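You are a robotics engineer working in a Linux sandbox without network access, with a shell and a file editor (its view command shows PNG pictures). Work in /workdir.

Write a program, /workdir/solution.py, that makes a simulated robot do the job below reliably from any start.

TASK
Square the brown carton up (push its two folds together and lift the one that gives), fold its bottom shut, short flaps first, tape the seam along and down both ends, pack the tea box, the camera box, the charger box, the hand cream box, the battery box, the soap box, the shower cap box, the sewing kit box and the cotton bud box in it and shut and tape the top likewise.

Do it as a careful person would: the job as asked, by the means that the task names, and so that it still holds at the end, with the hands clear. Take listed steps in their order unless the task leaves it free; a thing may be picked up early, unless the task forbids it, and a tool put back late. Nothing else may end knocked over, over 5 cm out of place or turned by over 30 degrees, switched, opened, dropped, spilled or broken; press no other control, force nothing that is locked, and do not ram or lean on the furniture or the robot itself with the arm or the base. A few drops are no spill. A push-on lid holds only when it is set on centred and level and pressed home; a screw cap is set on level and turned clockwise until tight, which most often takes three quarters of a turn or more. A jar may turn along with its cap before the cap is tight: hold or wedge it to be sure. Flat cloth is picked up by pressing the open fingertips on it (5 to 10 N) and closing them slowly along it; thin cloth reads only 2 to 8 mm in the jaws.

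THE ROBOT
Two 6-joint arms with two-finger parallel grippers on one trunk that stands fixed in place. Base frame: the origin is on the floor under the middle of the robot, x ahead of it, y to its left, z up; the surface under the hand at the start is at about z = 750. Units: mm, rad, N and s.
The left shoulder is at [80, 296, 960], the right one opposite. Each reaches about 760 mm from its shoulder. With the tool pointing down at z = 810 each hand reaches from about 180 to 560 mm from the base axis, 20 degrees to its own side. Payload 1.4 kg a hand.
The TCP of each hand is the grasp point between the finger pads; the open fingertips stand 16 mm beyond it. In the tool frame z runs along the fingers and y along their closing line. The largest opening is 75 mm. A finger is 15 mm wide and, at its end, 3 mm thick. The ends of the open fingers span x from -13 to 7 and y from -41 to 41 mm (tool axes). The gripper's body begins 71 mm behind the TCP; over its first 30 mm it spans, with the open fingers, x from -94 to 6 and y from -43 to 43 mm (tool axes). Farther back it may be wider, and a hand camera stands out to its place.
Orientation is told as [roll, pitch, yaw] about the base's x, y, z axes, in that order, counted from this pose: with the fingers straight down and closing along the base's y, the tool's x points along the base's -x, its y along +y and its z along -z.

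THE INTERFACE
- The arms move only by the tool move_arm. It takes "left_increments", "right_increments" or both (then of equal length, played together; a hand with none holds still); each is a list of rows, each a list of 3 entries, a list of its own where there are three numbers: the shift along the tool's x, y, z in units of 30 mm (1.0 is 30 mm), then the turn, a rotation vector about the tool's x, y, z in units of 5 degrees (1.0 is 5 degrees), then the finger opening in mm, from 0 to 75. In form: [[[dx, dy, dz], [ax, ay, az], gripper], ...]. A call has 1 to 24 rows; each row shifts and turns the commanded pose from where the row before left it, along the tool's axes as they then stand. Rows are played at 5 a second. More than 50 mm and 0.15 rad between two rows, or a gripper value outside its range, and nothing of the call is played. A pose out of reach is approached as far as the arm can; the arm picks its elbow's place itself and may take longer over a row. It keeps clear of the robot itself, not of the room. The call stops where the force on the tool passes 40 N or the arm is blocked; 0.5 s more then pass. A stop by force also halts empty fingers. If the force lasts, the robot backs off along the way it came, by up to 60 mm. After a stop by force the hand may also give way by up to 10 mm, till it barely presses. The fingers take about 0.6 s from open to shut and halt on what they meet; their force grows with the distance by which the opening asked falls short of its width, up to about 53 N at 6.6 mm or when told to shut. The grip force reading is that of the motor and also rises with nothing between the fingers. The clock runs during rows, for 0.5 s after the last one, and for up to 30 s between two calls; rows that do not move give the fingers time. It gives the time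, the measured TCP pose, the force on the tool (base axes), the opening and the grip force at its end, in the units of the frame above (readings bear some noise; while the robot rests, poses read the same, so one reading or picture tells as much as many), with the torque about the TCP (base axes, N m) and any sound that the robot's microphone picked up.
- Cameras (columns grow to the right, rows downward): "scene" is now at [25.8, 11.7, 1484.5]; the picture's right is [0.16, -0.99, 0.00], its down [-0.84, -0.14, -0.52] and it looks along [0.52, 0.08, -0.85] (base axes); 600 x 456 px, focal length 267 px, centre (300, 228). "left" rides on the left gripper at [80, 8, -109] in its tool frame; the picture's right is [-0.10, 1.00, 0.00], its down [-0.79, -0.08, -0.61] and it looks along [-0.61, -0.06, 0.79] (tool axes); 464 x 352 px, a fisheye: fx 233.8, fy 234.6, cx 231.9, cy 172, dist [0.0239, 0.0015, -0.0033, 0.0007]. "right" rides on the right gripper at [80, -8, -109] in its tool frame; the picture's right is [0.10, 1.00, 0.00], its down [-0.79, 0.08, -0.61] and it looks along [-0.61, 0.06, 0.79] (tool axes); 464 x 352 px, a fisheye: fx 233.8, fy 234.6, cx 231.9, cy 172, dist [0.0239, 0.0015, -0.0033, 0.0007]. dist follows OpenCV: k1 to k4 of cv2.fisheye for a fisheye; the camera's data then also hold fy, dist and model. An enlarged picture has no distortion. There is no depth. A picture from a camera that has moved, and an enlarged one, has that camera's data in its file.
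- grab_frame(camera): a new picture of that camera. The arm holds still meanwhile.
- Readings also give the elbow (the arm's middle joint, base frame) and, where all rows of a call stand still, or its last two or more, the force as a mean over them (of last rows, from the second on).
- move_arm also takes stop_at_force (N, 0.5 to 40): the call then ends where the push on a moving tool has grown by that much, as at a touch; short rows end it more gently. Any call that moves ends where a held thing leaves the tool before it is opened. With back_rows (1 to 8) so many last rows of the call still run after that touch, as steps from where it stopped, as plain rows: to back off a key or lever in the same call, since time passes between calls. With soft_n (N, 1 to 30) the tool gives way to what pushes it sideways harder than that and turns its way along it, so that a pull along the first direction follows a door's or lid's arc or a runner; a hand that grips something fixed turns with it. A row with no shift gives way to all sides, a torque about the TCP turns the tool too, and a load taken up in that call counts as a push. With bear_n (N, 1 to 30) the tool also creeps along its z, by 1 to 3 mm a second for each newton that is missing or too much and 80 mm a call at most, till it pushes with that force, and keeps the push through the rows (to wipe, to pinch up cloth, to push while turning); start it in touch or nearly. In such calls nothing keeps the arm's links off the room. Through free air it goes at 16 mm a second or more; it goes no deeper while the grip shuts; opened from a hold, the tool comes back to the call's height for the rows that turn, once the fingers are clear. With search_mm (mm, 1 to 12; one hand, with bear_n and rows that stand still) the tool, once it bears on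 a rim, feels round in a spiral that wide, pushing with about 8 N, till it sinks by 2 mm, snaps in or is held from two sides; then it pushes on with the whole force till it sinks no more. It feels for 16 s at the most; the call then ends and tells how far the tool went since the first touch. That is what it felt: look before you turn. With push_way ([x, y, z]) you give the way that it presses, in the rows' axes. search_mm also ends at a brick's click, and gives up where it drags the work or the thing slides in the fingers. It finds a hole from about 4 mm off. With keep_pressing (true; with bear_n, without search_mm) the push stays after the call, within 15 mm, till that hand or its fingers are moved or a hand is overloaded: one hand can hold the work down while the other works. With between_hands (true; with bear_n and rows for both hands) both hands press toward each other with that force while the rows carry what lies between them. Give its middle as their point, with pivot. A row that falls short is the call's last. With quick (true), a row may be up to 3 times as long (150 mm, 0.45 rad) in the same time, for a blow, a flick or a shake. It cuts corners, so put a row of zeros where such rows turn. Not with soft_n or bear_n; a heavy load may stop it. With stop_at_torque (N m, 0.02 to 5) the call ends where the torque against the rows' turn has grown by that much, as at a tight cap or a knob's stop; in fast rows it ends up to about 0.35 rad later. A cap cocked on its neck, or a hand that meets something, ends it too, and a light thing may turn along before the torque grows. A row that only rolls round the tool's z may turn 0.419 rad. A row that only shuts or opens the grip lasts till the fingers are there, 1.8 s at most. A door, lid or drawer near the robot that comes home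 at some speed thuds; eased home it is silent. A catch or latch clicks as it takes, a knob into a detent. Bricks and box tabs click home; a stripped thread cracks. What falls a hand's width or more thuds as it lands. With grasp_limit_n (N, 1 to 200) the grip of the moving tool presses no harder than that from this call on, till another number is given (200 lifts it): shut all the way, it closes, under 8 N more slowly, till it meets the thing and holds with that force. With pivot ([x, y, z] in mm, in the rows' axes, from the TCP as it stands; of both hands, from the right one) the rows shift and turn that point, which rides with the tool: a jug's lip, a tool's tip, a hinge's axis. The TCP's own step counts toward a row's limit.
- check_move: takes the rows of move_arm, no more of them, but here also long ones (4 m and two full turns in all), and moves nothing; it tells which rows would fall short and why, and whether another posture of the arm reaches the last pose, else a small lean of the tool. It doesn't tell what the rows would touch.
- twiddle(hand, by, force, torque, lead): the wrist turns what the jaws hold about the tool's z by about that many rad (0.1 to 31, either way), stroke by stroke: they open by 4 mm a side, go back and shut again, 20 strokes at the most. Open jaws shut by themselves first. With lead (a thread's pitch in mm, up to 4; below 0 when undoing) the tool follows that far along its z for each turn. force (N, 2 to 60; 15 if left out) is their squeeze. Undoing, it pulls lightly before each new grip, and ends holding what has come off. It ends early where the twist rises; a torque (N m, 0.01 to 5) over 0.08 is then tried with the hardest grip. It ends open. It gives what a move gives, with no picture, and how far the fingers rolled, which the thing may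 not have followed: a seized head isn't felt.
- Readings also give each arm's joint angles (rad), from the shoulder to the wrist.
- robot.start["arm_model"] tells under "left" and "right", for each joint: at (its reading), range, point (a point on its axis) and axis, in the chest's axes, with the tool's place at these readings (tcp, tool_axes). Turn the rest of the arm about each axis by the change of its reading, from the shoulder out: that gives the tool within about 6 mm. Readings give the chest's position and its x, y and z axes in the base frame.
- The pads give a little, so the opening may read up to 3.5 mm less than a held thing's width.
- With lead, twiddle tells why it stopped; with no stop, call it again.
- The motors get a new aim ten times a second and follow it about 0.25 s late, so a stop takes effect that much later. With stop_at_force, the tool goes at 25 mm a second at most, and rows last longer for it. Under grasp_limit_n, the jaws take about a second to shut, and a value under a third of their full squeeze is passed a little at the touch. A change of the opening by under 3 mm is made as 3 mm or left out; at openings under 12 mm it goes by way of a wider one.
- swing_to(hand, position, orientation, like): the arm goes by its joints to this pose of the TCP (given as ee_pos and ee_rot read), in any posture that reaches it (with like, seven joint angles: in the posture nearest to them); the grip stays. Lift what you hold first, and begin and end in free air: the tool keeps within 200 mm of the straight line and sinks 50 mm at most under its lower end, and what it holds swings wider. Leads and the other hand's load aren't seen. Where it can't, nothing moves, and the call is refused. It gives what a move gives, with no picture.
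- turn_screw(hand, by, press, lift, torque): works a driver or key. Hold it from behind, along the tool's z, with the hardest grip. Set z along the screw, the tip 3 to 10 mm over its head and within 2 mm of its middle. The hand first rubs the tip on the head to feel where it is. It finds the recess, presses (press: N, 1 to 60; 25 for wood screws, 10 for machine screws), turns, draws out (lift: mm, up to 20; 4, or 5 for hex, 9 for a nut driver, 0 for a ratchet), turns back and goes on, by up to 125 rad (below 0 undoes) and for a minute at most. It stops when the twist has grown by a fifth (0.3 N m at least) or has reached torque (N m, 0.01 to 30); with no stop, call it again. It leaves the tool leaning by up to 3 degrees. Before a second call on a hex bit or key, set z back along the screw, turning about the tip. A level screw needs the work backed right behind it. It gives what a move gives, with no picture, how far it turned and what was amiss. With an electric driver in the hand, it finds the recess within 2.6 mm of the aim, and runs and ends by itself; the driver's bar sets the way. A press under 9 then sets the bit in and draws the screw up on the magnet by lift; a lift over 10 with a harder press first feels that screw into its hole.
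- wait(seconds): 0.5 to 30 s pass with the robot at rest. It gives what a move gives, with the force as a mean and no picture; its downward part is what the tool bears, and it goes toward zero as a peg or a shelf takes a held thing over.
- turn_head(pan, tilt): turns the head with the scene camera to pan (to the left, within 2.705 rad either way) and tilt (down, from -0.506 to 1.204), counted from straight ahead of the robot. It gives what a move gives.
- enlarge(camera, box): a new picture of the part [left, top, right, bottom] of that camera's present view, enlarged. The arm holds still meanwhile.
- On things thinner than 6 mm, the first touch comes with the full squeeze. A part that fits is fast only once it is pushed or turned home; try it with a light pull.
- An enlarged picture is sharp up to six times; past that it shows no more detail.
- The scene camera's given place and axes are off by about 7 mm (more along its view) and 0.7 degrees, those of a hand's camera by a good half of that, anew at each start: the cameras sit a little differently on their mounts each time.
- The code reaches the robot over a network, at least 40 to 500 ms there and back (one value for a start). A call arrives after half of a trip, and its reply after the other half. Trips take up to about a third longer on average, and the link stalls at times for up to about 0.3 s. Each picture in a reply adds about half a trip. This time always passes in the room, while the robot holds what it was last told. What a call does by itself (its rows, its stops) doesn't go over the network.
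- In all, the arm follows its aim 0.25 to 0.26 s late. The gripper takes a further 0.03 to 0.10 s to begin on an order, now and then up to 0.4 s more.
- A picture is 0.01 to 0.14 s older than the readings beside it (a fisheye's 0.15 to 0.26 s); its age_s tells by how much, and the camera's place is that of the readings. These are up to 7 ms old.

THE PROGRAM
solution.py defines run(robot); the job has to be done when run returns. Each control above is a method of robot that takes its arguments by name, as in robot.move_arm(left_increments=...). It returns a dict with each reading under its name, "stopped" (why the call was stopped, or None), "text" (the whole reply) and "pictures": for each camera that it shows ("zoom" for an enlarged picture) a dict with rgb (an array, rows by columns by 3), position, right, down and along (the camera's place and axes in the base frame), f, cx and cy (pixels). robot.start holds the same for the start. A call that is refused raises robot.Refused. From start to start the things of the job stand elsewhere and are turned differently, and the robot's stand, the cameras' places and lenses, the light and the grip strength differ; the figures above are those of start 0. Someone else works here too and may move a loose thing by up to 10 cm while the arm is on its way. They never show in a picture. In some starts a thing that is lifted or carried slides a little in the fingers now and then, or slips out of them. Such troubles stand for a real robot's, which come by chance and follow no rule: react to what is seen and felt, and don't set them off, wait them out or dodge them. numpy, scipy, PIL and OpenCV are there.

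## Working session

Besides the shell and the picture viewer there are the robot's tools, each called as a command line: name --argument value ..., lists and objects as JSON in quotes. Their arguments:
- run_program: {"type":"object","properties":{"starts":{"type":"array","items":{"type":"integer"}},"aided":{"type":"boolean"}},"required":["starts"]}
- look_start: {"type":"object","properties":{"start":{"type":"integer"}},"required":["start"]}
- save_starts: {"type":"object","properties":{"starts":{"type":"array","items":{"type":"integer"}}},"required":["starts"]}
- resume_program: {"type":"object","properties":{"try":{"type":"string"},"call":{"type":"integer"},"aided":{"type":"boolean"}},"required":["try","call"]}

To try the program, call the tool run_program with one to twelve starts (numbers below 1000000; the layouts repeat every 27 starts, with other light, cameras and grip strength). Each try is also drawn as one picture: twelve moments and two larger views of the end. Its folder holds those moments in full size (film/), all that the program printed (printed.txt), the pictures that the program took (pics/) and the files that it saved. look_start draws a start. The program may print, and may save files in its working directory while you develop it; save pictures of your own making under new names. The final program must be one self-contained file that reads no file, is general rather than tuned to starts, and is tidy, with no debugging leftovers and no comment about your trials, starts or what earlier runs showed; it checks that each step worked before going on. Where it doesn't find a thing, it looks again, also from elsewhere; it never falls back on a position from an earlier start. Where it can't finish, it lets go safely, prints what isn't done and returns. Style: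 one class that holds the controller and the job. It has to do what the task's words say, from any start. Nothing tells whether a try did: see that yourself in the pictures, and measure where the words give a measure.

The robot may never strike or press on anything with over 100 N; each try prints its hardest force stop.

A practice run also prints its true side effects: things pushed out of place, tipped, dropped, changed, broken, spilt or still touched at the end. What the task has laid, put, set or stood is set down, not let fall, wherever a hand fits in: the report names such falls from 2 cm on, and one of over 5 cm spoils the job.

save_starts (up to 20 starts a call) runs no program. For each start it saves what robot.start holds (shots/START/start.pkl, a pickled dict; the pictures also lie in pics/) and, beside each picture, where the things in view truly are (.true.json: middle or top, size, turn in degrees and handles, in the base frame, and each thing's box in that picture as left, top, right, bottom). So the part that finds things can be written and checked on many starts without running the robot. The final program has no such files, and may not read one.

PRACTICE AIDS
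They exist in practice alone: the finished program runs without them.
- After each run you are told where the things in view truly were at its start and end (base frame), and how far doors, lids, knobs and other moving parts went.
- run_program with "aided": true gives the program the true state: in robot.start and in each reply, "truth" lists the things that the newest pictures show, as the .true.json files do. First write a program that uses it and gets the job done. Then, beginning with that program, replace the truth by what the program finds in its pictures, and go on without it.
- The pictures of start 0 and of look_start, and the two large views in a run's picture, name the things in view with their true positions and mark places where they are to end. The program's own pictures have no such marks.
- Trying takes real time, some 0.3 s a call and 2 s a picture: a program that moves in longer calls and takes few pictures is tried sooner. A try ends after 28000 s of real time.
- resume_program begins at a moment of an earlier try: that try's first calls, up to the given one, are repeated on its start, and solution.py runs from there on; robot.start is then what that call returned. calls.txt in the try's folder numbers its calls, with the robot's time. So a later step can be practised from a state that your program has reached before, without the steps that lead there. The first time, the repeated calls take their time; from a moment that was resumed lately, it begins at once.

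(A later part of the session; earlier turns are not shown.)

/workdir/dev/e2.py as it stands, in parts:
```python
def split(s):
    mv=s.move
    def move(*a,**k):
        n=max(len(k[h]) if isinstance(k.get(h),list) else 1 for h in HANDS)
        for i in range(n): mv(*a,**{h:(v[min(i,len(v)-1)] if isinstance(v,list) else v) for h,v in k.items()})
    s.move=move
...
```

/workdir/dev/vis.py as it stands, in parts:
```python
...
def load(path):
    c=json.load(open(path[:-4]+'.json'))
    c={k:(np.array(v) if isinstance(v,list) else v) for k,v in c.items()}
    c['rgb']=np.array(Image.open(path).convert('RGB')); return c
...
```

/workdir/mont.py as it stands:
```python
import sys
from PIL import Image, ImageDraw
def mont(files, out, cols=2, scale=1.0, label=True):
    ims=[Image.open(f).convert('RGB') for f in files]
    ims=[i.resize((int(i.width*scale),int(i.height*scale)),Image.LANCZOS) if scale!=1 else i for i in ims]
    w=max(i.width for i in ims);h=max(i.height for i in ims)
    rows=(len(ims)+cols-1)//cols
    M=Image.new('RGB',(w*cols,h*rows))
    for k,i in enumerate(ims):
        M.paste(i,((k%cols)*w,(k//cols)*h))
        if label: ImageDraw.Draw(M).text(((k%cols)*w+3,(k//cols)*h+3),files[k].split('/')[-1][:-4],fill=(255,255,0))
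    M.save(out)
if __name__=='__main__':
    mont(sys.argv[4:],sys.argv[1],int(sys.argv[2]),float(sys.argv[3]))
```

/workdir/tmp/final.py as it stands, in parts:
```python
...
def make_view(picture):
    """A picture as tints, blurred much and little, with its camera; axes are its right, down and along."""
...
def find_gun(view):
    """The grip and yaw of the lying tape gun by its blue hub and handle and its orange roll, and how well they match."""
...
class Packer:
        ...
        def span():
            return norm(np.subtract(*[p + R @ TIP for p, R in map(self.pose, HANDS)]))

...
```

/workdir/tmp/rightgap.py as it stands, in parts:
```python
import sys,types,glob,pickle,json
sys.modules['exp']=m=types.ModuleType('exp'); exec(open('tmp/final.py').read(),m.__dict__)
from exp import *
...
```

View /workdir/tmp/a.png

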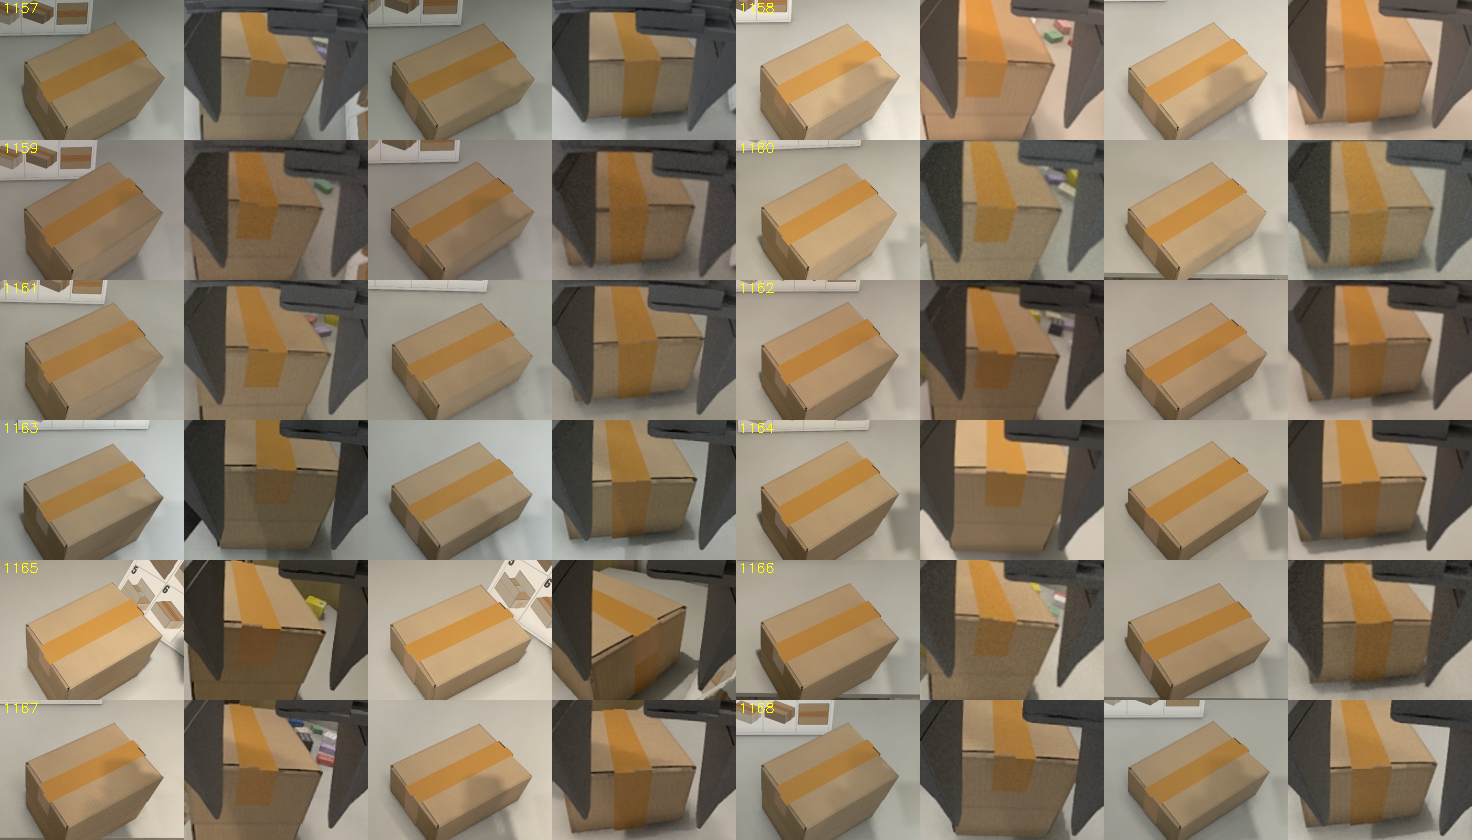

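```bash
cd /workdir && python3 - <<'E'
import glob,cv2,numpy as np
ims=[]
for d in sorted(glob.glob('runs/186_*')):
    fs=sorted(glob.glob(d+'/pics/*.png'),key=lambda f:int(f.split('/')[-1].split('_')[0]))
    print(d[-4:],''.join(f.split('_')[-1][0] for f in fs)[17:].replace('z','.'))
    i=cv2.imread(sorted(glob.glob(d+'/film/*.png'))[-1])[110:340,60:560]; i=cv2.resize(i,None,fx=.8,fy=.8,interpolation=cv2.INTER_AREA); cv2.putText(i,d[-4:],(2,12),0,.45,(0,255,255)); ims.append(i)
cv2.imwrite('tmp/a.png',np.vstack([np.hstack(ims[i:i+3]) for i in range(0,12,3)]))
E
cmp solution.py runs/186_start1157/solution.py && echo same
```

```text
1157 s.rrrllrll............r......r.......l.l.l.l.l.ll.l.l.l...........r......rrr
1158 s.rrrr...l...ll............r......r.......l.l.ll.l.l.l.ll.ll.ll...........rrrr..r......rrr
1159 s.rrrllrrll..............r......r...........l.l.ll.l.l.l.l.l.l...........r......rrr
1160 s.rrrlllr...r...rlrlrl............r......r........ll.l.l.ll.ll.ll.l.l.ll...........r......rrr
1161 s.rrrlllrll............r......r........ll.l.l.ll.l.ll.l.l.lll...........rr......rrr
1162 s.rrrllr...l...lrlrl............r......r........l.l.ll.l.ll.l.ll.ll.l...........r......rrr
1163 s.rrrllllr...r...r...rlrlrll...........r......r.......l.ll.l.l.l.l.l.ll.ll...........r......rrr
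1164 s.rrrlllllr...rlrl.............r......r........l.l.l.ll.ll.l.l.l.ll...........r......rrr
1165 rrrs.rrrrrrrrrrrrrr...l.............r......r...........l.r.r.r.r.r.r.rr.r...........r......rrr
1166 s.rrrllr...r...rll...r...rllr...l...lll...l...........r........r.......l.ll.l.ll.ll.ll.ll.l.l...........r......rrr
1167 s.rrrllr...l...lr...l...l...lrrl...........r......r.......l.l.l.ll.l.l.l.ll.l...........rrrrrr......rrr
1168 s.rrrllllrl............rrrr......r.......l.l.l.l.ll.l.l.l.l...........r......rrr
same
```

View /workdir/tmp/a.png

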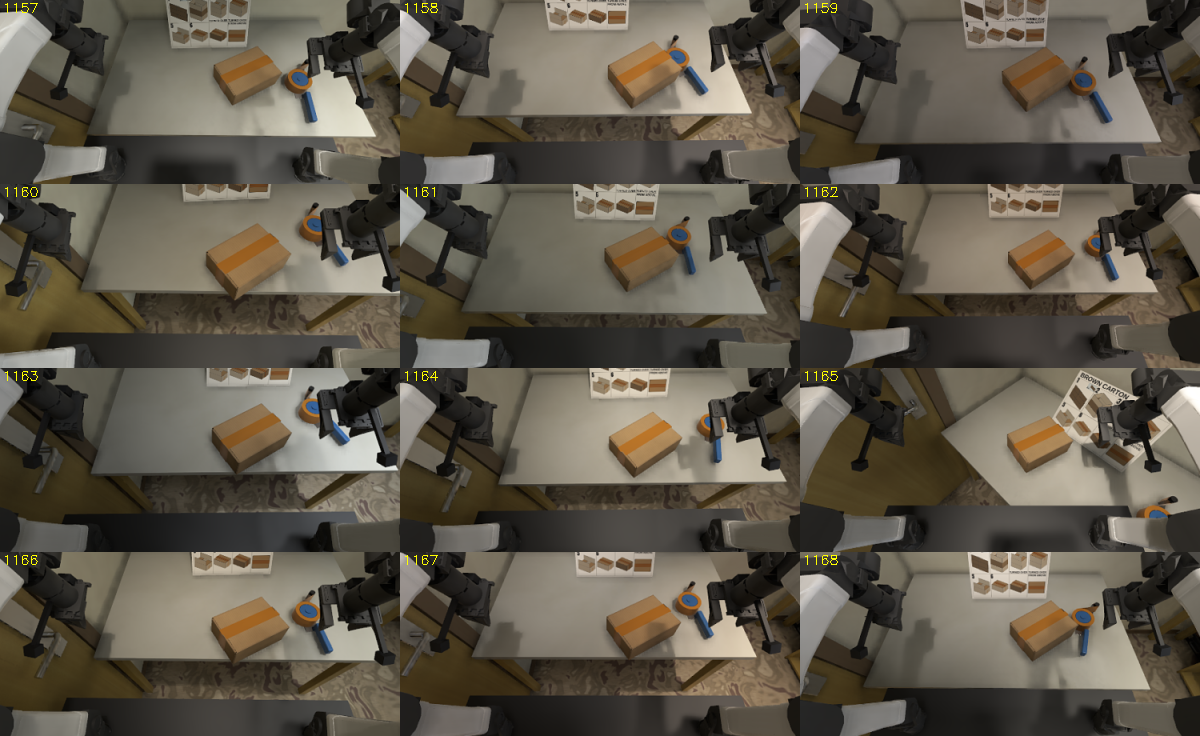

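```bash
cd /workdir && python3 - <<'E'
import sys,types,glob,json
sys.modules['exp']=m=types.ModuleType('exp'); exec(open('tmp/final.py').read(),m.__dict__)
from exp import *
from PIL import Image
for d in sorted(glob.glob('runs/18[56]_*')):
    fs=sorted(glob.glob(d+'/pics/*.png'),key=lambda f:int(f.split('/')[-1].split('_')[0]))
    k=''.join(f.split('_')[-1][0] for f in fs)
    for mm in re.finditer(r'z{9}(rr+(zzr)?)zzzz',k):
        o=[]
        for i in range(*mm.span(1)):
            if k[i]!='r': continue
            pic=json.load(open(fs[i][:-3]+'json')); pic['rgb']=np.array(Image.open(fs[i]).convert('RGB')); g,y,_=find_gun(make_view(pic))
            o.append('%s:(%.0f,%.0f,%.0f)'%(fs[i].split('/')[-1][:3],g[0],g[1],y))
        print(d[5:],*o)
E
```

```text
186_start1158 658:(436,-612,31) 661:(445,-600,31) 673:(430,-586,30) 677:(423,-596,30) 701:(435,-607,31)
186_start1161 704:(405,-583,28) 714:(406,-585,32)
186_start1167 746:(417,-606,30) 758:(488,-571,67) 761:(497,-564,68) 763:(492,-566,67) 774:(427,-598,32) 778:(421,-605,31)
186_start1168 272:(415,-553,27) 275:(412,-560,27) 287:(407,-591,29) 291:(412,-582,30)
```

```bash
cd /workdir && python3 - <<'E'
import glob
for st,n in (('1167',746),('1161',704),('1162',None)):
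    d='runs/186_start'+st
    fs=sorted(glob.glob(d+'/pics/*.png'),key=lambda f:int(f.split('/')[-1].split('_')[0]))
    ns=[int(f.split('/')[-1].split('_')[0]) for f in fs]
    C=[l.split() for l in open(d+'/calls.txt') if l[0].isdigit()]
    P=[i for i,c in enumerate(C) if c[3] in('grab_frame','enlarge')]
    back=len(ns)-ns.index(n) if n else 10
    i=P[-back]; print(st,' '.join('%s+%.1f'%(C[j][3][:4],float(C[j][1])-float(C[j-1][1])) for j in range(i,i+14)))
E
grep -n "#" solution.py | grep -v -- "-----" | cut -c1-150 | wc -l; grep -c "^class " solution.py
```

```text
1167 grab+0.0 move+1.0 move+1.4 move+0.9 move+0.8 move+0.7 move+2.8 move+4.1 move+2.0 move+1.5 swin+0.8 grab+0.0 move+5.0 move+2.6
1161 grab+0.3 move+1.3 move+1.6 move+1.2 move+1.0 move+3.2 move+2.3 move+4.2 move+1.7 swin+1.0 grab+0.3 move+1.3 move+1.6 move+1.2
1162 grab+0.1 move+1.0 move+1.4 move+1.0 move+0.8 move+3.0 move+4.8 move+4.6 move+2.0 move+1.3 move+0.9 enla+0.0 move+1.9 move+0.9
13
1
```

```bash
cd /workdir && python3 mont.py tmp/a.png 8 0.3 $(ls runs/186_start1166/pics/*.png | sort -t/ -k4 -n | grep -B8 "/478_right" | head -8)
```

```text
(no output)
```

View /workdir/tmp/a.png

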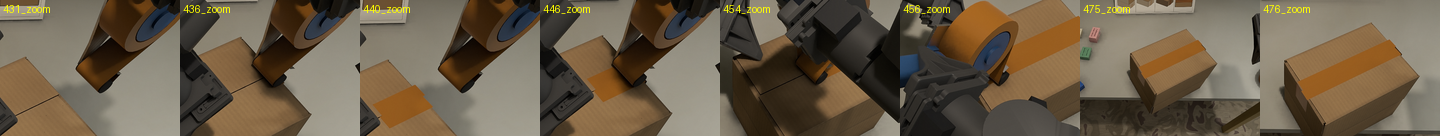

